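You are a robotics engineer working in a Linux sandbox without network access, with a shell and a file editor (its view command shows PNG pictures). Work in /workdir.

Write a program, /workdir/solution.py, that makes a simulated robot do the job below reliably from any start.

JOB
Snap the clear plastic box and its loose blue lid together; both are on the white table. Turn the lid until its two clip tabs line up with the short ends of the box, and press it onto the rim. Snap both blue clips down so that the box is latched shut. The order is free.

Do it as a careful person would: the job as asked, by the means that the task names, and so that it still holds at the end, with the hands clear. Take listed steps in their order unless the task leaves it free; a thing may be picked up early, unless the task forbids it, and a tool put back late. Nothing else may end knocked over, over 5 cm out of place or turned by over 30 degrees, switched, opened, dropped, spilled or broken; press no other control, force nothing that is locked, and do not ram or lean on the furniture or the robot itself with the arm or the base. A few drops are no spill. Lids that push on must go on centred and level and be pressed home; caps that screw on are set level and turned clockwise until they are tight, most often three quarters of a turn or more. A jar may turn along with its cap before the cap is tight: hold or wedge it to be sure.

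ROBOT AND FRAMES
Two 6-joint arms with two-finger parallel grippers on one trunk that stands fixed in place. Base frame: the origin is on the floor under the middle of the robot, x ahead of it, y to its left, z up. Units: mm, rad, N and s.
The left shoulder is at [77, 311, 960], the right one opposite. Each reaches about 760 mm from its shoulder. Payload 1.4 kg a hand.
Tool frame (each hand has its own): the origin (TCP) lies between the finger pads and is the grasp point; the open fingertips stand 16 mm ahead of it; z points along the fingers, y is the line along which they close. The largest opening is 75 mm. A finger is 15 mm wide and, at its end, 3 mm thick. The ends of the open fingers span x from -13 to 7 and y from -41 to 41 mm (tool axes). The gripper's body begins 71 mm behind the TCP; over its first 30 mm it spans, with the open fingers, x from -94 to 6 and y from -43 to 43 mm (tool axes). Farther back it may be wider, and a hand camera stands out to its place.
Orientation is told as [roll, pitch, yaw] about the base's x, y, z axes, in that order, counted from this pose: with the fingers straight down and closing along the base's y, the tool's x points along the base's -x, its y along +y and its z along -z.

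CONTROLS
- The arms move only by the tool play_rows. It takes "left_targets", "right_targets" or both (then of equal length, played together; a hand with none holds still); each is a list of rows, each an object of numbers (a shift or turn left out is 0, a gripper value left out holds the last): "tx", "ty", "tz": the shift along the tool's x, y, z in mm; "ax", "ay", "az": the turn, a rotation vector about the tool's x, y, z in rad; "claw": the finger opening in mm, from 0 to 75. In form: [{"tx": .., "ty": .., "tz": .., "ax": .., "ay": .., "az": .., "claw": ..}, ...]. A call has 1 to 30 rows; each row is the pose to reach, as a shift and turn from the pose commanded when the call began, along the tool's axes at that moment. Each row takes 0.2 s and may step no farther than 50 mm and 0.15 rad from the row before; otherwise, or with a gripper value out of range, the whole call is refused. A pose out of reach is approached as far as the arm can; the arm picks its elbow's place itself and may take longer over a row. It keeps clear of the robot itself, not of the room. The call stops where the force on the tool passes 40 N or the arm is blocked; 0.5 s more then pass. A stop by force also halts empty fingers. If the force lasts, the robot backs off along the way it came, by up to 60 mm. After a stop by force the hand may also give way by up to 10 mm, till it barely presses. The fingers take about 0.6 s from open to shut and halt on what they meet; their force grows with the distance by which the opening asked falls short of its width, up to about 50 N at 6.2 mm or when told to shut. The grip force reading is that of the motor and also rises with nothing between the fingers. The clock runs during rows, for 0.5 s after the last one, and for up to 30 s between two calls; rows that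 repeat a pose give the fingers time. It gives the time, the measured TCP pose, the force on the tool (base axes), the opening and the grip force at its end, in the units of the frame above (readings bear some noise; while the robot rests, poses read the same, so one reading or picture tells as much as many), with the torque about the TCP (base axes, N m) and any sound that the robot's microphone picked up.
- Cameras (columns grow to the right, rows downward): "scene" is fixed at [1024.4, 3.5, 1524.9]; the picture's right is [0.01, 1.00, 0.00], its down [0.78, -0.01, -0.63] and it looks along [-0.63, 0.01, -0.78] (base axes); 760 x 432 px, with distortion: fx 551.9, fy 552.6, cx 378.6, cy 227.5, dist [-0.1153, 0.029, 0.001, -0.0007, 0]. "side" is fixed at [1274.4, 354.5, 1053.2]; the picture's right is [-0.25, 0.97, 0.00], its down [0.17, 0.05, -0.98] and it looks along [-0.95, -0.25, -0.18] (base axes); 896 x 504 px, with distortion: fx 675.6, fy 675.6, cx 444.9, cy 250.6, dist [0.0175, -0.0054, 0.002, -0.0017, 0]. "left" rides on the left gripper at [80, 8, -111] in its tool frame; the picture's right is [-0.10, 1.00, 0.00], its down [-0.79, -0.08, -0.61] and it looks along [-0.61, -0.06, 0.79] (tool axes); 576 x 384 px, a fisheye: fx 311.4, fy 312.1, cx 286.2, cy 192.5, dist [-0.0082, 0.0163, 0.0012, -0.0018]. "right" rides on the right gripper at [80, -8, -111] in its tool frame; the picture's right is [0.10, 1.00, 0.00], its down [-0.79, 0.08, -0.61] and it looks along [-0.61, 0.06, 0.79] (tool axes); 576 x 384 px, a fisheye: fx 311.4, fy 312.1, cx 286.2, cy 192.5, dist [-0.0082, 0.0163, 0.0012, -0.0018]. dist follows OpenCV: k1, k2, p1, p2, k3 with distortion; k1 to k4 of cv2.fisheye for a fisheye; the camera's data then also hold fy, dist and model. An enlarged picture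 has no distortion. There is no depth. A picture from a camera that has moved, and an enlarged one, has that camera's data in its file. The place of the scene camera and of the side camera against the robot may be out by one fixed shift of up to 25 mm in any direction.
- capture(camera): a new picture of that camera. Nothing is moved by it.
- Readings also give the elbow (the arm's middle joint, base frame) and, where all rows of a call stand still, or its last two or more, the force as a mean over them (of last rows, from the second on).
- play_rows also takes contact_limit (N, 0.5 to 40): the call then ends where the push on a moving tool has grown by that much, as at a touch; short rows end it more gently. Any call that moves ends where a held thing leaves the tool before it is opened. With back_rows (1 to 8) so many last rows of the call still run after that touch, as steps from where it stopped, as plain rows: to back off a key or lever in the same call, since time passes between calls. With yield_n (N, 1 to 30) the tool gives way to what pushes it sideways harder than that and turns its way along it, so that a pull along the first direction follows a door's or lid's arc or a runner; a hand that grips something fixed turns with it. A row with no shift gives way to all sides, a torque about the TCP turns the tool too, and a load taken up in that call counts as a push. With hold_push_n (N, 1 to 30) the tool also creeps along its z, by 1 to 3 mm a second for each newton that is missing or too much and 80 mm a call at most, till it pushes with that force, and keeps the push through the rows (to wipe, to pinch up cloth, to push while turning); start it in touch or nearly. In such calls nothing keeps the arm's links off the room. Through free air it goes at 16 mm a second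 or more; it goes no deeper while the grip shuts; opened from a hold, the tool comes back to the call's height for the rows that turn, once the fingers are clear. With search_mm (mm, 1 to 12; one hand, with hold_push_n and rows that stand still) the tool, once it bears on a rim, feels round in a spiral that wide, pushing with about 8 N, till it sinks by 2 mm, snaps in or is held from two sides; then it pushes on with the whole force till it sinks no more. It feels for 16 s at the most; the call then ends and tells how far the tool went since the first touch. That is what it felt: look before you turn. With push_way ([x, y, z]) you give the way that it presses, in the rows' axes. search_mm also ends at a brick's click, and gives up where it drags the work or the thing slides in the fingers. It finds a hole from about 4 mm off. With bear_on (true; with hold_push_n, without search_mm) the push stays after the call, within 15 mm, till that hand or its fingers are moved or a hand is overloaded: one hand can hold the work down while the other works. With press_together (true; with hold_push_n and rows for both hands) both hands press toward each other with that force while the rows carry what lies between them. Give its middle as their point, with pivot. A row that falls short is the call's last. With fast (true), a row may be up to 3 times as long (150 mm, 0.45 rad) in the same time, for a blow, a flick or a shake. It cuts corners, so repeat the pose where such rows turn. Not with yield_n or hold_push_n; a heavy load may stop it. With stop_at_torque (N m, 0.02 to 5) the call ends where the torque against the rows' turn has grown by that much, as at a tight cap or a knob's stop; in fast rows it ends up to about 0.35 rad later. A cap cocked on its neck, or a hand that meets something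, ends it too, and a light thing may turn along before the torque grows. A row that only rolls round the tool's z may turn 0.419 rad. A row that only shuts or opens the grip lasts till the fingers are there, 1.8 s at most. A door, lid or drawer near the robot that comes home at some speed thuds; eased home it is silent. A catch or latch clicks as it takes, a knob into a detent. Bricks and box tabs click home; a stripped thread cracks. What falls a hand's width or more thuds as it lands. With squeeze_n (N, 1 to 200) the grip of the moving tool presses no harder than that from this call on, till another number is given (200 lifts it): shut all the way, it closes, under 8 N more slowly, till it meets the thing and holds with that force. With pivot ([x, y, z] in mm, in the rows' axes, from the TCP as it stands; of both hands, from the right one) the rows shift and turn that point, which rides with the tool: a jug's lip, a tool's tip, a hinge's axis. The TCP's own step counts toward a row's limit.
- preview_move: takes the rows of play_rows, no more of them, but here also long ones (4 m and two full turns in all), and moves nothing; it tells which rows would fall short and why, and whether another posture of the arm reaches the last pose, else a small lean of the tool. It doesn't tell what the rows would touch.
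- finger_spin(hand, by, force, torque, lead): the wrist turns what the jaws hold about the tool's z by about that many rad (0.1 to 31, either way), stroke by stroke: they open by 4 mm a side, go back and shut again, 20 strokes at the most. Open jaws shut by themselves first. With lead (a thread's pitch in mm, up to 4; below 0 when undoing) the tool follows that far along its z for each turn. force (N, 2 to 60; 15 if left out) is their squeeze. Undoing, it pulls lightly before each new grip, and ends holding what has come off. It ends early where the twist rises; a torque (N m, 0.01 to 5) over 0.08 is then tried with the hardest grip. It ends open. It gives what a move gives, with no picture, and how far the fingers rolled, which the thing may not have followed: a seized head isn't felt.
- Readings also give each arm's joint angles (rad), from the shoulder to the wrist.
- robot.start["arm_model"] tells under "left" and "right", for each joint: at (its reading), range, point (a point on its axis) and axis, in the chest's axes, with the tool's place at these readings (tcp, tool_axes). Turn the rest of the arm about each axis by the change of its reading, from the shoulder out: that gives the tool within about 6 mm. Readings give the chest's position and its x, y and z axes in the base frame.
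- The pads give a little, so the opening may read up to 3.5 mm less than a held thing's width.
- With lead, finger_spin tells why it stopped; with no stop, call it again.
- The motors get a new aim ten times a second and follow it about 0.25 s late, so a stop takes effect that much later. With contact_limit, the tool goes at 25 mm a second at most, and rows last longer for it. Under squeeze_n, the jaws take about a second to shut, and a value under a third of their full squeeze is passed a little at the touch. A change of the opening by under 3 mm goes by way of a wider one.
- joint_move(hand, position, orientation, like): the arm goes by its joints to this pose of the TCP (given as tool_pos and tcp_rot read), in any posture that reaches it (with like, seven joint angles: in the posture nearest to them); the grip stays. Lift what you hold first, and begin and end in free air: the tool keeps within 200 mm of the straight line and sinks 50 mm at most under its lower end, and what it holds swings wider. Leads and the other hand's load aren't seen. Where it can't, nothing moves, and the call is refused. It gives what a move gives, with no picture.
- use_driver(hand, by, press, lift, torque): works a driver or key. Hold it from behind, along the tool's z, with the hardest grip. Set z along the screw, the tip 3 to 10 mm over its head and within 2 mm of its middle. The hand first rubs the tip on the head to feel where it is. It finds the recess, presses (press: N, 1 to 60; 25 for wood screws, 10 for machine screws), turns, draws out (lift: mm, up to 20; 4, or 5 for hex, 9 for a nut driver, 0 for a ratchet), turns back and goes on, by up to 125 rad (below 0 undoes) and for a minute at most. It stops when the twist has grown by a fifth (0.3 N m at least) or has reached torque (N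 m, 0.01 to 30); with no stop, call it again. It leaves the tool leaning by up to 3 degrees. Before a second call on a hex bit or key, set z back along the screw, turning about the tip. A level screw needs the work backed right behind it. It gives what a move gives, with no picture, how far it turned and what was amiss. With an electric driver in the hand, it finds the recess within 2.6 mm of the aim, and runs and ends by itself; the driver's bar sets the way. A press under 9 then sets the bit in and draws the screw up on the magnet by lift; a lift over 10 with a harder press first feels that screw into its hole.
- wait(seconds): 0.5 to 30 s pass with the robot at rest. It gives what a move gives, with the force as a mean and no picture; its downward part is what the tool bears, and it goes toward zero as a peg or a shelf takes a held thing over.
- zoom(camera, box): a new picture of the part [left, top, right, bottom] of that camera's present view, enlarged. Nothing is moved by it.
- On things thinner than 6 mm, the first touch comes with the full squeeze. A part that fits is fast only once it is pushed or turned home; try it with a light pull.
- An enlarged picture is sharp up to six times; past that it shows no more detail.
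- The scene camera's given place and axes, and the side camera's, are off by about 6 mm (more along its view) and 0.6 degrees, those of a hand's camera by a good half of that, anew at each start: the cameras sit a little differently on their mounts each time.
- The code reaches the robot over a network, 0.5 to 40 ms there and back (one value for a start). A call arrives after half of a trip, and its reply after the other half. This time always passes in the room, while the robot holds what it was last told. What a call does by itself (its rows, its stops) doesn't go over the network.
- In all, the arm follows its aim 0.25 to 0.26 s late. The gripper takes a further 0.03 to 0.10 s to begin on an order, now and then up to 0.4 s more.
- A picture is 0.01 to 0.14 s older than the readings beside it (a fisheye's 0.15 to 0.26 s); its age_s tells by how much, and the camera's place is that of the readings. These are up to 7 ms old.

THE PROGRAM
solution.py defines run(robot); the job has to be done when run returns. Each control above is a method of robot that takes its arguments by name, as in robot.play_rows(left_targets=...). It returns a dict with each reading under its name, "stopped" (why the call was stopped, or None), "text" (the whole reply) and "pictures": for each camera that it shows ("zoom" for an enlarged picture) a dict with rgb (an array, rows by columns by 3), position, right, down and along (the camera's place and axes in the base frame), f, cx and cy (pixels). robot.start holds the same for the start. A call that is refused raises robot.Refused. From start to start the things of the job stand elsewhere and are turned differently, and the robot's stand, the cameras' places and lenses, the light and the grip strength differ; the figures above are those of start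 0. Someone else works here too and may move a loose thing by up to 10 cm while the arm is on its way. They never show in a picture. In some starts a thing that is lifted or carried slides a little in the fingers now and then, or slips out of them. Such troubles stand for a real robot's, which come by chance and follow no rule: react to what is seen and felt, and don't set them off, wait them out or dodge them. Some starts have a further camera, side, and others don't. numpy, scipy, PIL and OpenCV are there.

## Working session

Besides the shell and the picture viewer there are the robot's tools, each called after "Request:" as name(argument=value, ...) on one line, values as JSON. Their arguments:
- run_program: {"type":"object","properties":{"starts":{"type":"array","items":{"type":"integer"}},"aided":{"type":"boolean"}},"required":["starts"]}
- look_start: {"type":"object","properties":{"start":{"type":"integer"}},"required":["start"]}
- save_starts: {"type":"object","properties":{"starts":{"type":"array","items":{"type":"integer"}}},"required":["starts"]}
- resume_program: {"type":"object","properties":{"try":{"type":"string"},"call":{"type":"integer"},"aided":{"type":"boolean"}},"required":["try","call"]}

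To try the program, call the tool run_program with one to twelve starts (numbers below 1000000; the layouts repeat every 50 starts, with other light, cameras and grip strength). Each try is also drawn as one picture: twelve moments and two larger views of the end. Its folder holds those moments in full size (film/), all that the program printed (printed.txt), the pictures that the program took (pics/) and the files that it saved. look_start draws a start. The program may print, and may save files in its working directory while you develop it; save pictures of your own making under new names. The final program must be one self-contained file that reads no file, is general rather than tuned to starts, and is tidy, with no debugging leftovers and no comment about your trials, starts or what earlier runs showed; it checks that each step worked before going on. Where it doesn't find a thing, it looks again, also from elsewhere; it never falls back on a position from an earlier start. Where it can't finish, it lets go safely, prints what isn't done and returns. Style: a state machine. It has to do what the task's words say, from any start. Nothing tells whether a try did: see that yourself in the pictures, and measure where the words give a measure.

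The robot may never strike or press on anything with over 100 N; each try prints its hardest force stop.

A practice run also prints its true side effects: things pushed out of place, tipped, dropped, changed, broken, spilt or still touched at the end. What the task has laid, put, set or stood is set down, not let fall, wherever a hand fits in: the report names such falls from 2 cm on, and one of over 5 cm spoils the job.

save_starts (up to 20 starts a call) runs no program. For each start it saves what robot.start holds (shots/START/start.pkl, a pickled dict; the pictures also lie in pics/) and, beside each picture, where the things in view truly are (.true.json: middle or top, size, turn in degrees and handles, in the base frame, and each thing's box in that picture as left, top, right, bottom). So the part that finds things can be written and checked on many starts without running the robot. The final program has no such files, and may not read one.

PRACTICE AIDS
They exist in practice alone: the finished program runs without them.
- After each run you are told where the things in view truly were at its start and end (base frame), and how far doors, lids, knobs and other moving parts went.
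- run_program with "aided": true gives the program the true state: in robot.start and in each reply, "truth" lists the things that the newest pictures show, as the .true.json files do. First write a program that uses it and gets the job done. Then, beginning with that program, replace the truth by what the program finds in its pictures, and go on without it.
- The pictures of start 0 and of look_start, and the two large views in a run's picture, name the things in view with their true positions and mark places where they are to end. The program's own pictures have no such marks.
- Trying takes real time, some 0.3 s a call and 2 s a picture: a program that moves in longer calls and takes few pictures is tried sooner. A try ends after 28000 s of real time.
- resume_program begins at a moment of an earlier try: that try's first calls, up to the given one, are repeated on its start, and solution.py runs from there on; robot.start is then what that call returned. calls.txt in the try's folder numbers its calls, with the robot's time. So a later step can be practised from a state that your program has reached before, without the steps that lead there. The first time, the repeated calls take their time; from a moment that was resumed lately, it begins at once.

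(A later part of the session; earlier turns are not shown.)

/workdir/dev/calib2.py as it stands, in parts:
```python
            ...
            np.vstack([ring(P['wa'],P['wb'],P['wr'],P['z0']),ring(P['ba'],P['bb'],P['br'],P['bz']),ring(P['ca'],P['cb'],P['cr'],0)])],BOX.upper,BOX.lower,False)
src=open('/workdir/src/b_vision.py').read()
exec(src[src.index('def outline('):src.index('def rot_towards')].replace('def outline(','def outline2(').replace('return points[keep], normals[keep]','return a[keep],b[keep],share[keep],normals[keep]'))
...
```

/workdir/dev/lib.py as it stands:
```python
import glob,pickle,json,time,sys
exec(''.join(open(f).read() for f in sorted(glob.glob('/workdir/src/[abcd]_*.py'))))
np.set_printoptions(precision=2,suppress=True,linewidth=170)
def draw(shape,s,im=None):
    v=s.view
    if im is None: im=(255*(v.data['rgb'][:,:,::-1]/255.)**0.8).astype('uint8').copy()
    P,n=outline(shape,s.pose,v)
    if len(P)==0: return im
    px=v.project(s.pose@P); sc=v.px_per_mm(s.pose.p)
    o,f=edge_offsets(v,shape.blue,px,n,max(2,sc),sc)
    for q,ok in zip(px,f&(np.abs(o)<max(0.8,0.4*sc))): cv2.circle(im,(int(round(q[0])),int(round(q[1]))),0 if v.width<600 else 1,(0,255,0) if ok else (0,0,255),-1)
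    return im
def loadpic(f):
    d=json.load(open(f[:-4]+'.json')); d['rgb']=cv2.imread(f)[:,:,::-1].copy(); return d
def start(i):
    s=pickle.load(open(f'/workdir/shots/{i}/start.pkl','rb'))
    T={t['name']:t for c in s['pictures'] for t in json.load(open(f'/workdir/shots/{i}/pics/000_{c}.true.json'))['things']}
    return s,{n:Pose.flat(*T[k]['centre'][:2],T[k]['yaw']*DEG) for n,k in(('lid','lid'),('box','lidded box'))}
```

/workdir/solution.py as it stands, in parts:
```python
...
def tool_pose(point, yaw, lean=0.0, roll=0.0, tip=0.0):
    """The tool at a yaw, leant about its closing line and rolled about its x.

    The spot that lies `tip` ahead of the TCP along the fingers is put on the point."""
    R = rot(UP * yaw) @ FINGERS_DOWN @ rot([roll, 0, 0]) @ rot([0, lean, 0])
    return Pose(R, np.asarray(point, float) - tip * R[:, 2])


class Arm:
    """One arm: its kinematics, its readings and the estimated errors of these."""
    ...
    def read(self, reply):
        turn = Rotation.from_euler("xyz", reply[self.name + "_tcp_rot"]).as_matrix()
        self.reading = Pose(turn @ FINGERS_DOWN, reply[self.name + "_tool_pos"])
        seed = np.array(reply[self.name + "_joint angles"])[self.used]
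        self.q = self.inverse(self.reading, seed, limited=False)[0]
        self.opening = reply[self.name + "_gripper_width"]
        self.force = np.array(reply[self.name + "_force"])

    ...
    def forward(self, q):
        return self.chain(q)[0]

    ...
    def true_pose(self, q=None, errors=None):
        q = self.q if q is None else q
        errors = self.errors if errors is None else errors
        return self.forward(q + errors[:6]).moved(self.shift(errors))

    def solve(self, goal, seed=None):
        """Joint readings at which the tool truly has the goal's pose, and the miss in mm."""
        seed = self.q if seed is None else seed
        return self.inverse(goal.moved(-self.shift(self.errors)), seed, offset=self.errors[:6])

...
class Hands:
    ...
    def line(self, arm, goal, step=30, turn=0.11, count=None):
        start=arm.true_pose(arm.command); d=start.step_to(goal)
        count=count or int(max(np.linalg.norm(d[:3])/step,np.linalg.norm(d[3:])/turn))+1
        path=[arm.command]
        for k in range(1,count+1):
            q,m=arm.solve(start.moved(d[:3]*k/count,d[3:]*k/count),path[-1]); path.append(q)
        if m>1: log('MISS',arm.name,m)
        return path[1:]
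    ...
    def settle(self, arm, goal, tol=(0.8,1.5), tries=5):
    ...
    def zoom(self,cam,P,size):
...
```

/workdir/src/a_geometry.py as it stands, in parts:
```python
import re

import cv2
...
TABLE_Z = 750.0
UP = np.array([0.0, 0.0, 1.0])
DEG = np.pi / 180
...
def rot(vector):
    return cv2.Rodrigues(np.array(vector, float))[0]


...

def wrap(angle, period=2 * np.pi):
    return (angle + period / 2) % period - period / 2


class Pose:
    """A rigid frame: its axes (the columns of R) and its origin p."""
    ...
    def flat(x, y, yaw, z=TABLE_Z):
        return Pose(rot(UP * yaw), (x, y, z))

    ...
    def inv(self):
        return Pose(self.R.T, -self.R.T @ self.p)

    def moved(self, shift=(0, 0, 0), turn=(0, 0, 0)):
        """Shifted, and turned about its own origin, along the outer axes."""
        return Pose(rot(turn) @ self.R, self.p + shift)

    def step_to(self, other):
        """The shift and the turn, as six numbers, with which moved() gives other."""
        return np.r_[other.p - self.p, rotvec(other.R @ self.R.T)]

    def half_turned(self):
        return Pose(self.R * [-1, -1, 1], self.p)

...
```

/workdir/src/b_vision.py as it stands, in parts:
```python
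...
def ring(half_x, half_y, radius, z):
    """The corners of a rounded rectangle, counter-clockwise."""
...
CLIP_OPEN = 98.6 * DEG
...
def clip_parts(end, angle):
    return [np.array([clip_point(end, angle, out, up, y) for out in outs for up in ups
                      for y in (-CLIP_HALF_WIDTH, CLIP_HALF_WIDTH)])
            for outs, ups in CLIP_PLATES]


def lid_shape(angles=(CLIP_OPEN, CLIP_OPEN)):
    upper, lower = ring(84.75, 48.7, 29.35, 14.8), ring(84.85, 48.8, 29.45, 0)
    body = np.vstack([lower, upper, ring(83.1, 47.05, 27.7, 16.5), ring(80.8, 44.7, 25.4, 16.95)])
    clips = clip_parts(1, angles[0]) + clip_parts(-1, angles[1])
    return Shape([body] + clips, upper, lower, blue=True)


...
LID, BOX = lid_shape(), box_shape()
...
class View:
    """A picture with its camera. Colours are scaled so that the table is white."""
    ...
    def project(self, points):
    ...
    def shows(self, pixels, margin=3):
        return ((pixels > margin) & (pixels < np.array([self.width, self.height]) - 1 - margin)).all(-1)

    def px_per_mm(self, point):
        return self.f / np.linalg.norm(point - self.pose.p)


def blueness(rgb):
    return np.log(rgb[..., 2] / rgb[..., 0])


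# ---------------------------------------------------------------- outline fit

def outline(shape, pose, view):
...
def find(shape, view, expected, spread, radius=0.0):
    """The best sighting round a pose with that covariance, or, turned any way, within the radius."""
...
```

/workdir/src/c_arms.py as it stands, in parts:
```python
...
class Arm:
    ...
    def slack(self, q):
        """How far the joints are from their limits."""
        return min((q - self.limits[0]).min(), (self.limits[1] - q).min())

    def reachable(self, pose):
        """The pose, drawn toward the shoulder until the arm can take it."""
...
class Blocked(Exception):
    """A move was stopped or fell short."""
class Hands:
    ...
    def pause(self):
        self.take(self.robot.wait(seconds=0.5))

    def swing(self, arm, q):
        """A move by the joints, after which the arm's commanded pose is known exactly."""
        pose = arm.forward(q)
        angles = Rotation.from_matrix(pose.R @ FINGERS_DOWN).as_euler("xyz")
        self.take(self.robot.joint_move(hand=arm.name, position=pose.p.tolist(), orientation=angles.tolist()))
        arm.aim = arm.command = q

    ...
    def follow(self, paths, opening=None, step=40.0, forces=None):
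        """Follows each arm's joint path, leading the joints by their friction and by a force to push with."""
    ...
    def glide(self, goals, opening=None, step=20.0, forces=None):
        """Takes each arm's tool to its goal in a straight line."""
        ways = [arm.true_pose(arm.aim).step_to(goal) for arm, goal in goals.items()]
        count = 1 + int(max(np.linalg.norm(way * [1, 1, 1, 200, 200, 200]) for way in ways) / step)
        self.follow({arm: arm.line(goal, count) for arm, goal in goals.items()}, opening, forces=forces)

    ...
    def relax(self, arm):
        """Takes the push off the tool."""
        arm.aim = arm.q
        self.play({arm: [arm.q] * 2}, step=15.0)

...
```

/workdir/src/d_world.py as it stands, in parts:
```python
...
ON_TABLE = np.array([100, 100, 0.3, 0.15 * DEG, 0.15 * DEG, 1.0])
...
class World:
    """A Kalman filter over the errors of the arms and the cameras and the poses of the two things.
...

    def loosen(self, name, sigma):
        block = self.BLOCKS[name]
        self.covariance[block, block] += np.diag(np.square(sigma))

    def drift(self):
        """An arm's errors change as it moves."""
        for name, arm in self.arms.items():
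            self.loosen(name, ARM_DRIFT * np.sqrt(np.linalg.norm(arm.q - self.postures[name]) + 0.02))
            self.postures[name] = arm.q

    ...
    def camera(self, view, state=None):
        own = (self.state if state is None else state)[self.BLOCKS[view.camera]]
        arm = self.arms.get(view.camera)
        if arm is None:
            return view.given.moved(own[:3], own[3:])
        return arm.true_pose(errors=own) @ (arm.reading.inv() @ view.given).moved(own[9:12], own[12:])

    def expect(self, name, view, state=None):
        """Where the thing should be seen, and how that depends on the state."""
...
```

```bash
cd /workdir && cat >> src/d_world.py <<'EOF'
SEAT_HEIGHT = 50.5
RIM_HEIGHT = 61.0
NUDGED = np.array([5, 5, 0, 0, 0, 3 * DEG])
SHIFTED = np.array([4, 4, 4, 3 * DEG, 3 * DEG, 3 * DEG])
TABLE_MIDDLE = Pose.flat(520, 100, 0)


def level(pose, height=0.0):
    return Pose.flat(*pose.p[:2], pose.yaw, TABLE_Z + height)


class Eyes:
    """Looks for the things with every camera that has them in its field."""

    def __init__(self, robot, hands, world):
        self.robot, self.hands, self.world = robot, hands, world
        pictures = robot.start["pictures"]
        self.cameras = [View(name, pictures[name]) for name in ("scene", "side", "right", "left") if name in pictures]
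        self.mounts = {view.camera: world.arms[view.camera].reading.inv() @ view.given
                       for view in self.cameras if view.camera in world.arms}
        self.shapes = {"lid": LID, "box": BOX}
        self.views = []

    def whole(self, camera):
        view = View(camera, self.robot.capture(camera=camera)["pictures"][camera])
        view.pose = self.world.camera(view)
        return view

    def framed(self, field, points):
        """A picture of the points, enlarged where that helps; None if they are out of the camera's field."""
        if field.camera in self.mounts:
            field.given = self.world.arms[field.camera].reading @ self.mounts[field.camera]
        field.pose = self.world.camera(field)
        pixels, size = field.project(points), np.array([field.width, field.height])
        if field.shows(pixels).mean() < 0.2:
            return None
        low, high = np.clip(pixels.min(0), 0, size), np.clip(pixels.max(0), 0, size)
        share = ((high - low + 70 * field.px_per_mm(points.mean(0))) / size).max()
        if share > 0.65:
            return self.whole(field.camera)
        corner = np.clip((low + high - share * size) / 2, 0, size - share * size)
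        box = [int(v) for v in np.r_[corner, corner + share * size]]
        view = View(field.camera, self.robot.zoom(camera=field.camera, box=box)["pictures"]["zoom"])
        view.pose = self.world.camera(view)
        return view

    def look(self, *names):
        """Renews what is known of the things; gives the names of those that were seen."""
        self.hands.pause()
        self.world.drift()
        known = [name for name in names if name in self.world.anchors]
        self.views, seen = [], set()
        if known:
            points = np.vstack([self.world.pose(name) @ self.shapes[name].points for name in known])
            self.views = [view for view in (self.framed(field, points) for field in self.cameras) if view]
            seen = {name for name in known if self.confirm(name, self.views)}
        lost = [name for name in names if name not in seen and not self.world.holders.get(name)]
        if lost:
            self.views = [self.whole(field.camera) for field in self.cameras]
            seen |= {name for name in lost if self.seek(name, self.views)}
        return seen

    def sight(self, name, view, radius=0.0):
        view.pose = self.world.camera(view)
        expected, slope = self.world.expect(name, view)
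        return find(self.shapes[name], view, expected, slope @ self.world.covariance @ slope.T, radius)

    def confirm(self, name, views, seen=False):
        """Looks for the thing close to where it should be."""
        for view in views:
            sighting = self.sight(name, view)
            if sighting.support < 0.22 or sighting.purity < 0.7:
                continue
            if self.world.absorb(name, view, sighting):
                seen = True
            elif sighting.support > 0.45 and sighting.purity > 0.8:
                if seen:
                    self.world.loosen(view.camera, self.world.sigma[World.BLOCKS[view.camera]] / 4)
                else:
                    self.world.loosen(name, NUDGED if self.on_table(name) else SHIFTED)
                seen |= self.world.absorb(name, view, sighting)
        return seen

    def on_table(self, name):
        return not self.world.holders[name] and abs(self.world.pose(name).p[2] - TABLE_Z) < 2

    def resting_places(self, name):
        """Where the thing may have come to lie: a pose, its standard deviations and a radius to search."""
        yield TABLE_MIDDLE, ON_TABLE * [0, 0, 1, 1, 1, 0], 330
        if name == "lid" and "box" in self.world.anchors:
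            yield level(self.world.pose("box"), RIM_HEIGHT - 4), SHIFTED, 110

    def seek(self, name, views):
        """Looks for the thing wherever it may lie."""
        before = copy.deepcopy(self.world.memory())
        for pose, sigma, radius in self.resting_places(name):
            for view in views:
                self.world.place(name, pose, sigma)
                sighting = self.sight(name, view, radius)
                if sighting.support > 0.4 and sighting.purity > 0.7:
                    start = Pose(rot(UP * (sighting.pose.yaw - pose.yaw)) @ pose.R, np.r_[sighting.pose.p[:2], pose.p[2]])
                    self.world.place(name, start, sigma + ON_TABLE * [1, 1, 0, 0, 0, 1])
                    if self.world.absorb(name, view, sighting):
                        return self.confirm(name, [other for other in views if other is not view], seen=True)
        self.world.recall(before)
        return False

    def shut_clips(self):
        """For each end of the lid, whether the last pictures show its clip down; None if none shows it."""
        lid, answers = self.world.pose("lid"), []
        for end in (1, -1):
            up = clear = False
            for view in self.views:
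                view.pose = self.world.camera(view)
                margin = 2 * int(1.5 * view.px_per_mm(lid.p)) + 3
                shut = cv2.dilate(silhouette(view, lid, lid_shape((0, 0)).parts), np.ones((margin, margin)))
                for angle in (25 * DEG, 60 * DEG, CLIP_OPEN):
                    colours = view.rgb[silhouette(view, lid, clip_parts(end, angle)) > shut]
                    if len(colours) > 100 * view.px_per_mm(lid.p) ** 2:
                        blue = blueness(colours) > 0.4
                        up |= blue.mean() > 0.6
                        clear |= angle == CLIP_OPEN and (~blue & (colours[:, 0] > 0.45)).mean() > 0.7
            answers.append(False if up else True if clear else None)
        return answers


EOF
python3 - <<'EOF'
s=open('/workdir/src/d_world.py').read()
s=s.replace('''    def loosen(self''','''    def memory(self):
        return self.state.copy(), self.covariance.copy(), dict(self.anchors), dict(self.holders)

    def recall(self, memory):
        self.state, self.covariance, self.anchors, self.holders = memory

    def loosen(self''').replace("copy.deepcopy(self.world.memory())","self.world.memory()")
open('/workdir/src/d_world.py','w').write(s)
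s=open('/workdir/src/b_vision.py').read()
s=s.replace('''# ---------------------------------------------------------------- outline fit
''','''def silhouette(view, pose, parts):
    mask = np.zeros((view.height, view.width), np.uint8)
    for part in parts:
        pixels = np.clip(view.project(pose @ part), -5000, 5000)
        cv2.fillConvexPoly(mask, cv2.convexHull(np.round(pixels).astype(np.int32)), 1)
    return mask


# ---------------------------------------------------------------- outline fit
''')
open('/workdir/src/b_vision.py','w').write(s)
EOF
cat > src/e_plan.py <<'EOF'
# ---------------------------------------------------------------- planning

WORK_PLACE = Pose.flat(455, 25, 90 * DEG)
WAITING_PLACES = (Pose.flat(575, -105, 90 * DEG), Pose.flat(470, -150, 0), Pose.flat(590, 120, 90 * DEG))
OTHER = {"lid": "box", "box": "lid"}
HOVER = 45.0
OPENING = {"lid": 32.0, "box": 36.0}
BLOCKS = {"lid": (((85, 49, 17), 29), ((103, 22, 35), 0)), "box": (((81.5, 45.5, RIM_HEIGHT), 26),)}
HAND = np.array([(x, side * y, z) for side in (1, -1) for xs, y, z in (
    ((-10, 6), 21, 15), ((-22, 0, 20), 32, -15), ((-35, 0, 35), 44, -45), ((-94, -40, 30), 43, -71), ((100,), 20, -95))
    for x in xs])


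def gap(name, pose, points):
    """The least distance of the points from the thing."""
    local, distances = pose.inv() @ points, []
    for (half_x, half_y, height), radius in BLOCKS[name]:
        beyond = np.maximum(np.abs(local[:, :2]) - [half_x - radius, half_y - radius], 0)
        beside = np.maximum(np.linalg.norm(beyond, axis=1) - radius, 0)
        distances.append(np.hypot(beside, np.maximum(local[:, 2] - height, 0)).min())
    return min(distances)


def gap_between(name, pose, other_pose):
    """The distance of the thing from the other one, seen from above."""
    points = np.vstack([ring(x, y, radius, 0) for (x, y, _), radius in BLOCKS[name]])
    points = np.vstack([points + share * (np.roll(points, 1, axis=0) - points) for share in (0, 0.25, 0.5, 0.75)])
    return gap(OTHER[name], level(other_pose), level(pose) @ points)


def between(start, goal, share):
    step = share * start.step_to(goal)
    return start.moved(step[:3], step[3:])


def nearest_turn(goal, pose):
    """Both things look the same after half a turn: the goal in the way that is nearer to the pose."""
    return goal if goal.R[:, 0] @ pose.R[:, 0] >= 0 else goal.half_turned()


def route(name, start, goal, other_pose):
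    """The thing's poses on its way: just off the table, or over the other thing if that is in the way."""
    shares = np.linspace(0, 1, 9)
    height = 6.0 if name == "box" else 12.0
    if min(gap_between(name, between(start, goal, share), other_pose) for share in shares) < 4:
        height = max(other_pose.p[2] - TABLE_Z + BLOCKS[OTHER[name]][-1][0][2], RIM_HEIGHT * (name == "lid")) + 22
    first, last = level(start, height), level(goal, height)
    return [start] + [between(first, last, share) for share in shares[::4]] + [goal]


def grips(name):
    """Ways to pinch the lid's rim or the box's wall: a cost and the tool's pose in the thing's frame."""
    if name == "lid":
        walls, depth, taper = ((0, 43.3, 0), (180, 43.3, 0)), 12.5, 0.0
    else:
        walls, depth, taper = ((0, 41, 0), (180, 41, 0), (90, 77, 1), (270, 77, 1)), 42.0, 7 * DEG
    for (turn, reach, short), flip, lean, along in itertools.product(
            walls, (0, np.pi), (0, -10, 10, -18, 18, -26, -34), (0, -20, 20)):
        if not (short and along):
            tool = tool_pose([along, reach, depth], flip, lean * DEG, taper * np.cos(flip))
            yield abs(lean) / 10 + abs(along) / 12 + short, Pose.flat(0, 0, turn * DEG, 0) @ tool


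def plan_grip(arms, name, poses, other_pose):
    """The best arm and grip with which the thing can be taken through the poses, or None."""
    best, best_cost = None, np.inf
    for cost, grip in sorted(grips(name), key=lambda pair: pair[0]):
        if cost > best_cost:
            break
        tools = [pose @ grip for pose in poses]
        if any(pose.p[2] < TABLE_Z + 20 and gap(OTHER[name], other_pose, tool @ HAND) < 8
               for pose, tool in zip(poses, tools)):
            continue
        for arm in arms:
            path = [arm.ahead]
            for tool in [tools[0].moved(UP * HOVER)] + tools + [tools[-1].moved(UP * 25)]:
                q, miss = arm.solve(tool, path[-1])
                if miss > 0.5:
                    break
                path.append(q)
            else:
                cramped = max(0.0, 0.2 - min(arm.slack(q) for q in path[1:]))
                total = cost + 15 * cramped + 0.4 * np.abs(path[1] - arm.q).max()
                if total < best_cost:
                    best, best_cost = (arm, grip), total
    return best


def easiest(arm, poses):
    """The first of the poses that the arm takes with ease, else the one it takes best; with a score."""
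    best = None
    for pose in poses:
        q, miss = arm.solve(pose, arm.ahead)
        score = arm.slack(q) - miss
        if best is None or score > best[1]:
            best = pose, score
        if score > 0.25:
            break
    return best


def watching(arm, target):
    """The joint readings at which the hand is out of the way and its camera faces the target."""
    tip = np.array([270.0, np.sign(arm.points[0][1]) * 260, 930])
    heading = np.arctan2(*(target - tip)[1::-1])
    return arm.solve(tool_pose(tip, heading, -38 * DEG), arm.ahead)[0]


HOOK_CORNER = np.array([74.4, -38.3, 0.0])
HOOK_TILT = np.array([8.0, 4.1, 0.0]) * DEG


def hooking(box, offset, depth, tilt):
    """The lid over the box, one corner tilted that deep past the rim and that far out on the diagonal."""
    R = rot(tilt * HOOK_TILT)
    return box @ Pose(R, HOOK_CORNER + [offset, -offset, RIM_HEIGHT - depth] - R @ HOOK_CORNER)


EOF
cat > src/f_job.py <<'EOF'
# ---------------------------------------------------------------- the job

class Job:
    """The state machine. Each state is a method that does one step and gives the next state."""

    LIMITS = {"survey": 30, "search": 6, "move_lid": 5, "move_box": 6, "pick_lid": 7, "set_lid": 12,
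              "press_lid": 4, "snap_clips": 4, "recover": 8}

    def __init__(self, robot):
        self.robot = robot
        self.hands = Hands(robot)
        self.world = World(self.hands.arms)
        self.eyes = Eyes(robot, self.hands, self.world)
        self.visits = collections.Counter()
        self.pressed = self.latched = False

    def run(self):
        state = self.begin
        while state:
            name = state.__name__
            self.visits[name] += 1
            if self.visits[name] > self.LIMITS.get(name, 1):
                state = self.give_up
                continue
            try:
                state = state()
            except (Blocked, self.robot.Refused) as trouble:
                print(f"{name} was cut short: {trouble}")
                state = None if name == "give_up" else self.recover

    # ---- what is known

    @property
    def lid(self):
        return self.world.pose("lid")

    @property
    def box(self):
        return self.world.pose("box")

    def lid_is_seated(self, slack=1.0):
        return abs(self.lid.p[2] - TABLE_Z - SEAT_HEIGHT) < 2.2 * slack and self.lid.tilt < 1.6 * DEG * slack

    def is_at_work_place(self, pose):
        step = WORK_PLACE.step_to(nearest_turn(level(pose), WORK_PLACE))
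        return abs(step[0]) < 32 and abs(step[1]) < 45 and abs(step[5]) < 15 * DEG

    def route_onto(self, box):
        return route("lid", self.lid, nearest_turn(level(box, SEAT_HEIGHT), self.lid), box)

    # ---- states

    def begin(self):
        self.eyes.look("lid", "box")
        for arm in self.hands.arms:
            self.hands.swing(arm, watching(arm, WORK_PLACE.p))
        return self.survey

    def survey(self):
        """Looks at both things and chooses the next step."""
        seen = self.eyes.look("lid", "box")
        if "lid" in seen and self.lid_is_seated():
            self.world.place("box", level(self.lid), ON_TABLE / [50, 50, 1, 1, 1, 50])
            shut = self.eyes.shut_clips()
            self.latched = all(shut)
            if self.latched:
                return self.finish
            return self.snap_clips if self.pressed else self.press_lid
        self.pressed = False
        if len(seen) < 2:
            return self.search
        if self.is_at_work_place(self.box) or not self.eyes.on_table("lid"):
            return self.pick_lid
        clear = gap_between("lid", self.lid, WORK_PLACE) > 15
        if clear and plan_grip(self.hands.arms, "lid", self.route_onto(WORK_PLACE), WORK_PLACE):
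            return self.move_box
        return self.move_lid

    def search(self):
        """Takes the hands to other lookouts, which also clears the fixed cameras' view."""
        targets = ((500, 300), (500, -200)), ((600, 100), (600, -50)), ((380, 150), (380, -50))
        for arm, (x, y) in zip(self.hands.arms, targets[self.visits["search"] % 3]):
            self.hands.follow({arm: [watching(arm, np.array([x, y, TABLE_Z]))]})
        return self.survey

    def move_lid(self):
        """Takes the lid out of the way of the box's work place."""
        places = [place for place in WAITING_PLACES if gap_between("lid", place, self.box) > 15]
        self.relocate("lid", places)
        return self.survey

    def move_box(self):
        """Brings the box to where both hands reach its ends, in two goes if one grip can't do it."""
        goal = nearest_turn(WORK_PLACE, self.box)
        partway = Pose(self.box.R, between(self.box, goal, 0.6).p)
        self.relocate("box", [place for place in (goal, between(self.box, goal, 0.6), partway)
                              if gap_between("box", place, self.lid) > 10])
        return self.survey

    def pick_lid(self):
        arm = self.take_hold("lid", lambda: self.route_onto(self.box))
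        if arm is None:
            return self.survey
        poses = self.route_onto(self.box)
        self.carry(arm, "lid", [level(self.lid, self.lid.p[2] - TABLE_Z + 12)])
        if "lid" not in self.eyes.look("lid", "box"):
            return self.recover
        self.carry(arm, "lid", poses[1:3])
        return self.set_lid

    def set_lid(self):
        """Hooks a corner of the lid over the box's, which lines the two up, and lowers the rest."""
        arm = self.world.holders["lid"]
        for _ in range(3):
            box = self.facing_grip(arm, self.box)
            self.carry(arm, "lid", [hooking(box, 6, -14, 1)])
            if len(self.eyes.look("lid", "box")) < 2:
                continue
            if np.linalg.norm(self.box.p - box.p) < 8:
                break
        else:
            return self.recover
        box = self.facing_grip(arm, self.box)
        for offset, depth, tilt in ((6, -5, 1), (6, 2, 1), (6, 7, 1), (3, 7, 1), (0, 7, 1), (-3, 7, 1), (-6, 7, 1)):
            tool = self.holding_at(arm, "lid", hooking(box, offset, depth, tilt))
            self.hands.glide({arm: tool}, step=3)
            self.hands.settle(arm, tool, 3, (1.5 if offset == 6 else 3, 1.5))
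        for offset, depth, tilt in ((-7, 8, 0.6), (-8, 9, 0.3), (-9, 11.5, 0)):
            self.hands.glide({arm: self.holding_at(arm, "lid", hooking(box, offset, depth, tilt))}, step=3)
        self.world.loosen("lid", SHIFTED / 2)
        self.world.place("box", level(self.lid), ON_TABLE / [25, 25, 1, 1, 1, 25])
        if "lid" in self.eyes.look("lid", "box") and self.lid_is_seated(slack=1.8):
            self.release(arm, "lid", self.lid, SHIFTED)
            return self.survey
        self.hands.glide({arm: arm.true_pose().moved(UP * 25)}, step=6)
        return self.set_lid

    def press_lid(self):
        """Presses on the lid's middle with the shut fingers until it snaps home."""
        arm, tool = self.pressing_pose()
        self.approach(arm, tool, 0.0)
        self.hands.settle(arm, tool.moved(UP * HOVER))
        self.hands.sounds.clear()
        self.hands.glide({arm: tool}, step=8)
        for force in (7.0, 14.0, 20.0):
            self.hands.glide({arm: tool}, forces={arm: -force * UP})
            if "snap" in self.hands.sounds and force > 10:
                break
        self.pressed = True
        self.hands.glide({arm: tool})
        self.withdraw(arm)
        self.world.loosen("lid", NUDGED)
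        self.world.loosen("box", NUDGED)
        return self.survey

    def pressing_pose(self):
        middle = self.lid @ (UP * 12.5)
        options = []
        for arm in self.hands.arms:
            heading = np.arctan2(*(middle - arm.points[0])[1::-1])
            poses = [tool_pose(middle + UP * HOVER, heading, -lean * DEG) for lean in (0, 10, 20, 30)]
            pose, score = easiest(arm, poses)
            options.append((score - np.linalg.norm(middle - arm.points[0]) / 500, arm, pose.moved(-UP * HOVER)))
        return max(options, key=lambda option: option[0])[1:]

    def snap_clips(self):
        """Folds both clips down at once, so that each hand's push holds the box against the other's."""
        def tips(out, up):
            lid = nearest_turn(level(self.lid, SEAT_HEIGHT), WORK_PLACE)
            return {arm: tool_pose(lid @ [end * out, 0, up], lid.yaw - 90 * DEG, -10 * DEG, end * 30 * DEG)
                    for arm, end in zip(self.hands.arms, (1, -1))}

        for arm, tool in tips(97, 55 - HOVER).items():
            self.approach(arm, tool, 0.0)
        before = self.lid
        if "lid" in self.eyes.look("lid") and np.linalg.norm(self.lid.p - before.p) < 8:
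            for arm, tool in tips(96, 45).items():
                self.hands.settle(arm, tool)
            self.hands.glide(tips(96, 10), step=5)
            self.hands.glide(tips(93, 4), step=3)
            inward = {arm: 8 * unit((self.lid.p - tool.p) * [1, 1, 0]) for arm, tool in tips(88, 3).items()}
            self.hands.glide(tips(87, 3), step=1.5, forces=inward)
            self.hands.glide(tips(92, 4), step=2)
            self.hands.glide(tips(110, 10), step=6)
            self.eyes.shapes["lid"] = lid_shape((0, 0))
            self.world.loosen("lid", NUDGED)
            self.world.loosen("box", NUDGED)
        for arm in self.hands.arms:
            self.withdraw(arm)
        return self.survey

    def recover(self):
        """Puts down what is held and takes the hands back to their lookouts."""
        self.let_go()
        return self.survey

    def finish(self):
        print("Done: the lid is on the box and both clips are shut.")

    def give_up(self):
        on = "lid" in self.world.anchors and self.lid_is_seated() and not self.world.holders["lid"]
        print("Not done:", "the clips aren't both shut." if on else "the lid isn't on the box, and the clips aren't shut.")
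        self.let_go()

    # ---- steps that the states share

    def approach(self, arm, tool, opening):
        """Takes the hand to hover over the tool pose."""
        hover = tool.moved(UP * HOVER)
        if arm.true_pose(arm.aim).p[2] > hover.p[2] + 30:
            self.hands.follow({arm: [arm.reachable(hover.moved(UP * max(20, TABLE_Z + 140 - hover.p[2])))]}, opening, 70)
        self.hands.glide({arm: hover}, opening)

    def withdraw(self, arm):
        """Lifts the empty hand clear and takes it back to its lookout."""
        tool = arm.true_pose(arm.aim)
        self.hands.follow({arm: arm.line(tool.moved(UP * 25), 3)})
        self.hands.follow({arm: [arm.reachable(tool.moved(UP * max(50, TABLE_Z + 150 - tool.p[2])))]})
        self.hands.follow({arm: [watching(arm, WORK_PLACE.p)]}, 75.0, 70)

    def take_hold(self, name, poses):
        """Pinches the thing so that it can be taken through poses(); gives the arm, or None."""
        plan = plan_grip(self.hands.arms, name, poses(), self.world.pose(OTHER[name]))
        if plan is None:
            return None
        arm, grip = plan
        before = self.world.pose(name) @ grip
        self.approach(arm, before, OPENING[name])
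        seen = self.eyes.look(name)
        tool = self.world.pose(name) @ grip
        if name not in seen or np.linalg.norm(before.step_to(tool) * [1, 1, 1, 150, 150, 150]) > 25:
            self.withdraw(arm)
            return None
        self.hands.glide({arm: tool.moved(UP * 30)}, step=8)
        self.hands.settle(arm, tool.moved(UP * 30), 3, (1.5, 4))
        if name == "lid":
            self.hands.glide({arm: tool.moved(-UP)}, step=5)
            self.hands.glide({arm: tool.moved(-UP)}, forces={arm: -2.5 * UP})
        else:
            self.hands.glide({arm: tool}, step=8)
        self.hands.grip(arm, 0.0, squeeze_n=SQUEEZE[name])
        if not WIDTHS[name][0] < arm.opening < WIDTHS[name][1]:
            self.release(arm, name, self.world.pose(name), NUDGED)
            return None
        self.world.place(name, self.world.pose(name), SHIFTED, holder=arm)
        return arm

    def holding_at(self, arm, name, pose):
        """The tool's pose at which the held thing has that pose."""
        held = self.world.pose(name)
        return nearest_turn(pose, held) @ held.inv() @ arm.true_pose()

    def facing_grip(self, arm, box):
        """The box's frame in which the hand holds the lid on the -y side."""
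        box = level(box)
        return box if (arm.true_pose().p - self.lid.p) @ box.R[:, 1] < 0 else box.half_turned()

    def carry(self, arm, name, poses):
        for pose in poses:
            self.hands.glide({arm: self.holding_at(arm, name, pose)}, step=14)
            if arm.opening < WIDTHS[name][0]:
                raise Blocked(f"the {name} slipped out of the fingers")

    def relocate(self, name, places):
        """Moves the thing to the first of the places to which it can be taken."""
        for place in places:
            def poses():
                pose = self.world.pose(name)
                return route(name, pose, nearest_turn(place, pose), self.world.pose(OTHER[name]))

            if plan_grip(self.hands.arms, name, poses(), self.world.pose(OTHER[name])):
                arm = self.take_hold(name, poses)
                if arm:
                    self.carry(arm, name, poses()[1:-1])
                    self.put_down(arm, name)
                return

    def put_down(self, arm, name):
        """Lowers the held thing onto the table and lets go of it."""
        place = level(self.world.pose(name))
        self.hands.glide({arm: self.holding_at(arm, name, place.moved(-UP))}, step=6, forces={arm: -1.5 * UP})
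        self.release(arm, name, place, 2 * NUDGED + ON_TABLE * [0, 0, 1, 1, 1, 0])

    def release(self, arm, name, pose, sigma):
        self.hands.relax(arm)
        self.hands.grip(arm, OPENING[name] - 6)
        self.world.place(name, pose, sigma)
        self.withdraw(arm)

    def let_go(self):
        for name, arm in list(self.world.holders.items()):
            if arm and arm.opening > WIDTHS[name][0]:
                self.put_down(arm, name)
            elif arm:
                self.world.place(name, level(self.world.pose(name)), NUDGED + ON_TABLE * [0, 0, 1, 1, 1, 0])
        for arm in self.hands.arms:
            self.withdraw(arm)
            self.hands.swing(arm, arm.aim)


def run(robot):
    Job(robot).run()
EOF
python3 - <<'EOF'
s=open('/workdir/src/a_geometry.py').read()
s=s.replace("import re\n","import collections\nimport itertools\nimport re\n",1).replace('''def wrap(angle, period=2 * np.pi):
    return (angle + period / 2) % period - period / 2
''','''def unit(vector):
    return vector / np.linalg.norm(vector)
''')
open('/workdir/src/a_geometry.py','w').write(s)
s=open('/workdir/src/e_plan.py').read()
s=s.replace('OPENING = {"lid": 32.0, "box": 36.0}\n','OPENING = {"lid": 32.0, "box": 36.0}\nSQUEEZE = {"lid": 200, "box": 15}\nWIDTHS = {"lid": (6.0, 16.0), "box": (1.5, 16.0)}\n')
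open('/workdir/src/e_plan.py','w').write(s)
EOF
cat > dev/hooks.py <<'EOF'

# ======== dev hooks
import pickle,time as _time
np.set_printoptions(precision=1,suppress=True,linewidth=200)
def log(*a):
    with open('log.txt','a') as f: print(*a,file=f)
TRUTH={}; NOW=[0,0]
class Spy:
    def __init__(s,r): s.r=r; s.start=r.start; s.Refused=r.Refused
    def __getattr__(s,n):
        f=getattr(s.r,n)
        def g(**k):
            r=f(**k); NOW[1]+=1
            if 'time' in r: NOW[0]=r['time']
            if n in('zoom','capture'):
                for t in r.get('truth',[]): TRUTH[t['name']]=t
            ex=[l for l in r['text'].split('\n') if not l.startswith(('left_','right_','time','chest')) and 'joints allow' not in l]
            if ex and n not in('zoom','capture'): log('   TEXT',NOW,ex)
            return r
        return g
def desc(p): return f'{p.p} y{p.yaw/DEG:.1f} t{p.tilt/DEG:.1f}'
def truth_line():
    return ' | '.join(f"{t['name'][:6]} {t['centre'][:2]} y{t['yaw']} t{t['tilt']} {t['foot_top_z']}" if 'yaw' in t else f"{t['name'][:1]} {t['now']}" for t in sorted(TRUTH.values(),key=lambda t:t['name']) if 'lid' in t['name'])
_look,_sight,_absorb=Eyes.look,Eyes.sight,World.absorb
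NOTE=[]
def sight(s,name,view,radius=0.):
    g=_sight(s,name,view,radius); NOTE.append(f"{name[0]}{'*' if radius else ''}:{view.camera[:2]} {g.support:.2f}/{g.purity:.2f}"); return g
def absorb(s,name,view,g):
    ok=_absorb(s,name,view,g); NOTE.append(f"[{s.misfit:.0f}{'' if ok else '!'}]"); return ok
def look(s,*names):
    NOTE.clear(); TRUTH.clear(); t=_time.process_time(); seen=_look(s,*names)
    log(f'  look {NOW} {sorted(seen)} {_time.process_time()-t:.1f}s',' '.join(NOTE))
    log('     est',' | '.join(n+' '+desc(s.world.pose(n)) for n in('lid','box') if n in s.world.anchors))
    if TRUTH: log('     TRUE',truth_line())
    return seen
Eyes.look,Eyes.sight,World.absorb=look,sight,absorb
def traced(cls,name,after=None):
    f=getattr(cls,name)
    def g(s,*a,**k):
        if after is None: log(name.upper(),NOW)
        r=f(s,*a,**k)
        if after: after(s,r,*a,**k)
        return r
    g.__name__=name; setattr(cls,name,g)
for n in list(Job.LIMITS)+['finish','give_up']: traced(Job,n)
traced(Hands,'grip',lambda s,r,arm,o,**k: log(f'  grip {arm.name} {o} -> {arm.opening} tip {arm.true_pose()@(UP*15)} F {arm.force}'))
traced(Eyes,'shut_clips',lambda s,r: log('  clips',r))
_plan=plan_grip
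def plan_grip(arms,name,poses,other):
    t=_time.process_time(); r=_plan(arms,name,poses,other)
    log('  plan',name,r and (r[0].name,'tip',r[1]@(UP*15),'z',(poses[0]@r[1]).R[:,2]*10,'x',(poses[0]@r[1]).R[:,0]*10),f'lift {poses[1].p[2]-750:.0f} {_time.process_time()-t:.1f}s'); return r
def run(robot):
    job=Job(Spy(robot))
    try: job.run()
    finally:
        for a in job.hands.arms: log('errors',a.name,a.errors[:6]/DEG,a.errors[6:12],a.errors[12:]/DEG)
        print(dict(job.visits))
EOF
cat > dev/mk.sh <<'EOF'
#!/bin/bash
# mk.sh dev [extra.py] -> solution.py with logging hooks ; mk.sh final -> clean solution.py
cd /workdir
if [ "$1" = final ]; then cat src/[a-f]_*.py > solution.py; else cat src/[a-f]_*.py dev/hooks.py $2 > solution.py; fi
EOF
sed -i 's/\[abcd\]_\*/[a-f]_*/' dev/lib.py
cat > /tmp/t.py <<'EOF'
exec(open('/workdir/dev/lib.py').read())
def d(r,p): return r and f"{r[0].name[0]} tip{np.round(r[1]@(UP*15))[:2]} lean{np.arcsin(-r[1].R[2,0])/DEG:.0f}"
for i in range(35):
    s,T=start(i); arms=[Arm(n,s) for n in('left','right')]; t=time.time()
    for a in arms: a.q=a.aim=watching(a,WORK_PLACE.p)
    lid,box=T['lid'],T['box']; W=WAITING_PLACES[0]
    r0=route('lid',lid,nearest_turn(level(WORK_PLACE,SEAT_HEIGHT),lid),WORK_PLACE)
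    p0=gap_between('lid',lid,WORK_PLACE)>15 and plan_grip(arms,'lid',r0,WORK_PLACE)
    r1=route('lid',lid,nearest_turn(W,lid),box); p1=plan_grip(arms,'lid',r1,box)
    r2=route('box',box,nearest_turn(WORK_PLACE,box),W); p2=plan_grip(arms,'box',r2,W)
    print(i,lid.p[:2],box.p[:2],round(box.yaw/DEG),'direct',d(p0,lid),'| aside',d(p1,lid),r1[1].p[2]-750,'| box',d(p2,box),r2[1].p[2]-750,f'{time.time()-t:.1f}s')
print([ (a.q,a.forward(a.q).p) for a in arms])
EOF
python3 /tmp/t.py
```

```text
0 [570. -50.] [637. 162.] 178 direct r tip[ 20. -43.] lean18 | aside r tip[ -0. -43.] lean18 12.0 | box l tip[77. -0.] lean-0 57.0 3.3s
1 [ 520. -100.] [483.  98.] 118 direct False | aside r tip[ -0. -43.] lean10 12.0 | box l tip[ 0. 41.] lean-0 6.0 0.7s
2 [570. -50.] [457.  96.] -92 direct r tip[ 20. -43.] lean18 | aside r tip[ -0. -43.] lean18 12.0 | box l tip[ -0. -41.] lean-0 6.0 1.8s
3 [520. -50.] [419. 194.] 92 direct False | aside r tip[ -0. -43.] lean10 12.0 | box l tip[ 0. 41.] lean-0 6.0 0.7s
4 [520. -50.] [591. 259.] 98 direct False | aside r tip[ -0. -43.] lean10 12.0 | box l tip[ 0. 41.] lean-0 6.0 0.6s
5 [470. -50.] [447. 258.] -131 direct False | aside r tip[ -0. -43.] lean10 12.0 | box l tip[-77.   0.] lean10 6.0 2.1s
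6 [ 520. -100.] [420. 174.] 49 direct False | aside r tip[ -0. -43.] lean10 12.0 | box l tip[ 0. 41.] lean-10 6.0 1.3s
7 [520.   0.] [454. 277.] -68 direct False | aside r tip[ -0. -43.] lean10 12.0 | box l tip[ -0. -41.] lean-0 6.0 1.1s
8 [ 520. -100.] [514. 243.] 38 direct False | aside r tip[ -0. -43.] lean10 12.0 | box l tip[-77.   0.] lean26 6.0 3.2s
9 [570.   0.] [592. 255.] 27 direct None | aside r tip[ -0. -43.] lean26 12.0 | box l tip[-77.   0.] lean26 6.0 5.6s
10 [520. -50.] [591. 156.] -26 direct False | aside r tip[ -0. -43.] lean10 12.0 | box l tip[-77.   0.] lean-0 6.0 1.6s
11 [470. -50.] [431. 227.] 19 direct False | aside r tip[ -0. -43.] lean10 12.0 | box l tip[77. -0.] lean10 6.0 1.9s
12 [570. -50.] [568. 170.] 156 direct r tip[ 20. -43.] lean18 | aside r tip[ -0. -43.] lean18 12.0 | box l tip[77. -0.] lean-0 6.0 2.8s
13 [520. -50.] [405. 221.] 147 direct False | aside r tip[ -0. -43.] lean10 12.0 | box l tip[ 0. 41.] lean-0 6.0 0.6s
14 [470.   0.] [535. 308.] 76 direct False | aside r tip[ -0. -43.] lean10 12.0 | box l tip[ 0. 41.] lean-0 6.0 0.6s
15 [570. -50.] [431. 205.] 62 direct r tip[ 20. -43.] lean18 | aside r tip[ -0. -43.] lean18 12.0 | box l tip[ 0. 41.] lean-0 6.0 1.5s
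16 [ 520. -100.] [560.  88.] 44 direct False | aside r tip[ -0. -43.] lean10 12.0 | box l tip[ 0. 41.] lean-0 6.0 1.6s
17 [520.   0.] [509. 237.] 137 direct False | aside r tip[ -0. -43.] lean10 12.0 | box l tip[ 0. 41.] lean-0 6.0 0.8s
18 [ 470. -100.] [609.  75.] -70 direct False | aside r tip[ -0. -43.] lean18 83.0 | box l tip[ -0. -41.] lean26 57.0 3.0s
19 [ 520. -100.] [622. 132.] 71 direct False | aside r tip[ -0. -43.] lean10 12.0 | box l tip[ 0. 41.] lean-0 57.0 2.7s
20 [ 520. -100.] [500. 146.] -27 direct False | aside r tip[ -0. -43.] lean10 12.0 | box l tip[ -0. -41.] lean10 6.0 1.2s
21 [520. -50.] [623. 208.] -80 direct False | aside r tip[ -0. -43.] lean10 12.0 | box l tip[ -0. -41.] lean10 6.0 1.4s
22 [ 520. -100.] [470. 127.] 141 direct False | aside r tip[ -0. -43.] lean10 12.0 | box l tip[ 0. 41.] lean-0 6.0 0.8s
23 [520. -50.] [651. 170.] 85 direct False | aside r tip[ -0. -43.] lean10 12.0 | box l tip[77. -0.] lean34 57.0 3.9s
24 [470.   0.] [490. 176.] 176 direct False | aside r tip[ -0. -43.] lean10 12.0 | box l tip[ 0. 41.] lean10 6.0 1.2s
25 [520. -50.] [521. 277.] 14 direct False | aside r tip[ -0. -43.] lean10 12.0 | box l tip[-77.   0.] lean26 6.0 3.5s
26 [520. -50.] [440. 249.] -77 direct False | aside r tip[ -0. -43.] lean10 12.0 | box l tip[ -0. -41.] lean-0 6.0 0.7s
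27 [570.   0.] [634. 214.] -21 direct None | aside r tip[ -0. -43.] lean26 12.0 | box l tip[-77.   0.] lean-0 6.0 3.2s
28 [570.   0.] [502. 325.] 135 direct None | aside r tip[ -0. -43.] lean26 12.0 | box l tip[ 0. 41.] lean-0 6.0 2.7s
29 [520. -50.] [510. 283.] -171 direct False | aside r tip[ -0. -43.] lean10 12.0 | box l tip[77. -0.] lean26 6.0 3.4s
30 [470. -50.] [350. 153.] 50 direct False | aside r tip[ -0. -43.] lean10 12.0 | box l tip[ 0. 41.] lean-0 6.0 0.6s
31 [520. -50.] [557. 217.] 69 direct False | aside r tip[ -0. -43.] lean10 12.0 | box l tip[ 0. 41.] lean-0 6.0 0.5s
32 [470. -50.] [474. 135.] 20 direct False | aside r tip[ -0. -43.] lean10 12.0 | box l tip[-77.   0.] lean26 6.0 3.6s
33 [570. -50.] [501. 230.] -66 direct r tip[ 20. -43.] lean18 | aside r tip[ -0. -43.] lean18 12.0 | box l tip[ -0. -41.] lean-0 6.0 2.7s
34 [570. -50.] [595. 157.] 84 direct r tip[ 20. -43.] lean18 | aside r tip[ -0. -43.] lean18 12.0 | box l tip[ 0. 41.] lean-0 6.0 2.6s
[(array([-0.13, -0.54,  2.42,  0.88,  1.01, -0.92]), array([264.29, 267.26, 941.82])), (array([-0.14, -0.49,  2.39,  0.93,  0.98, -1.04]), array([ 264.96, -267.75,  941.84]))]
```

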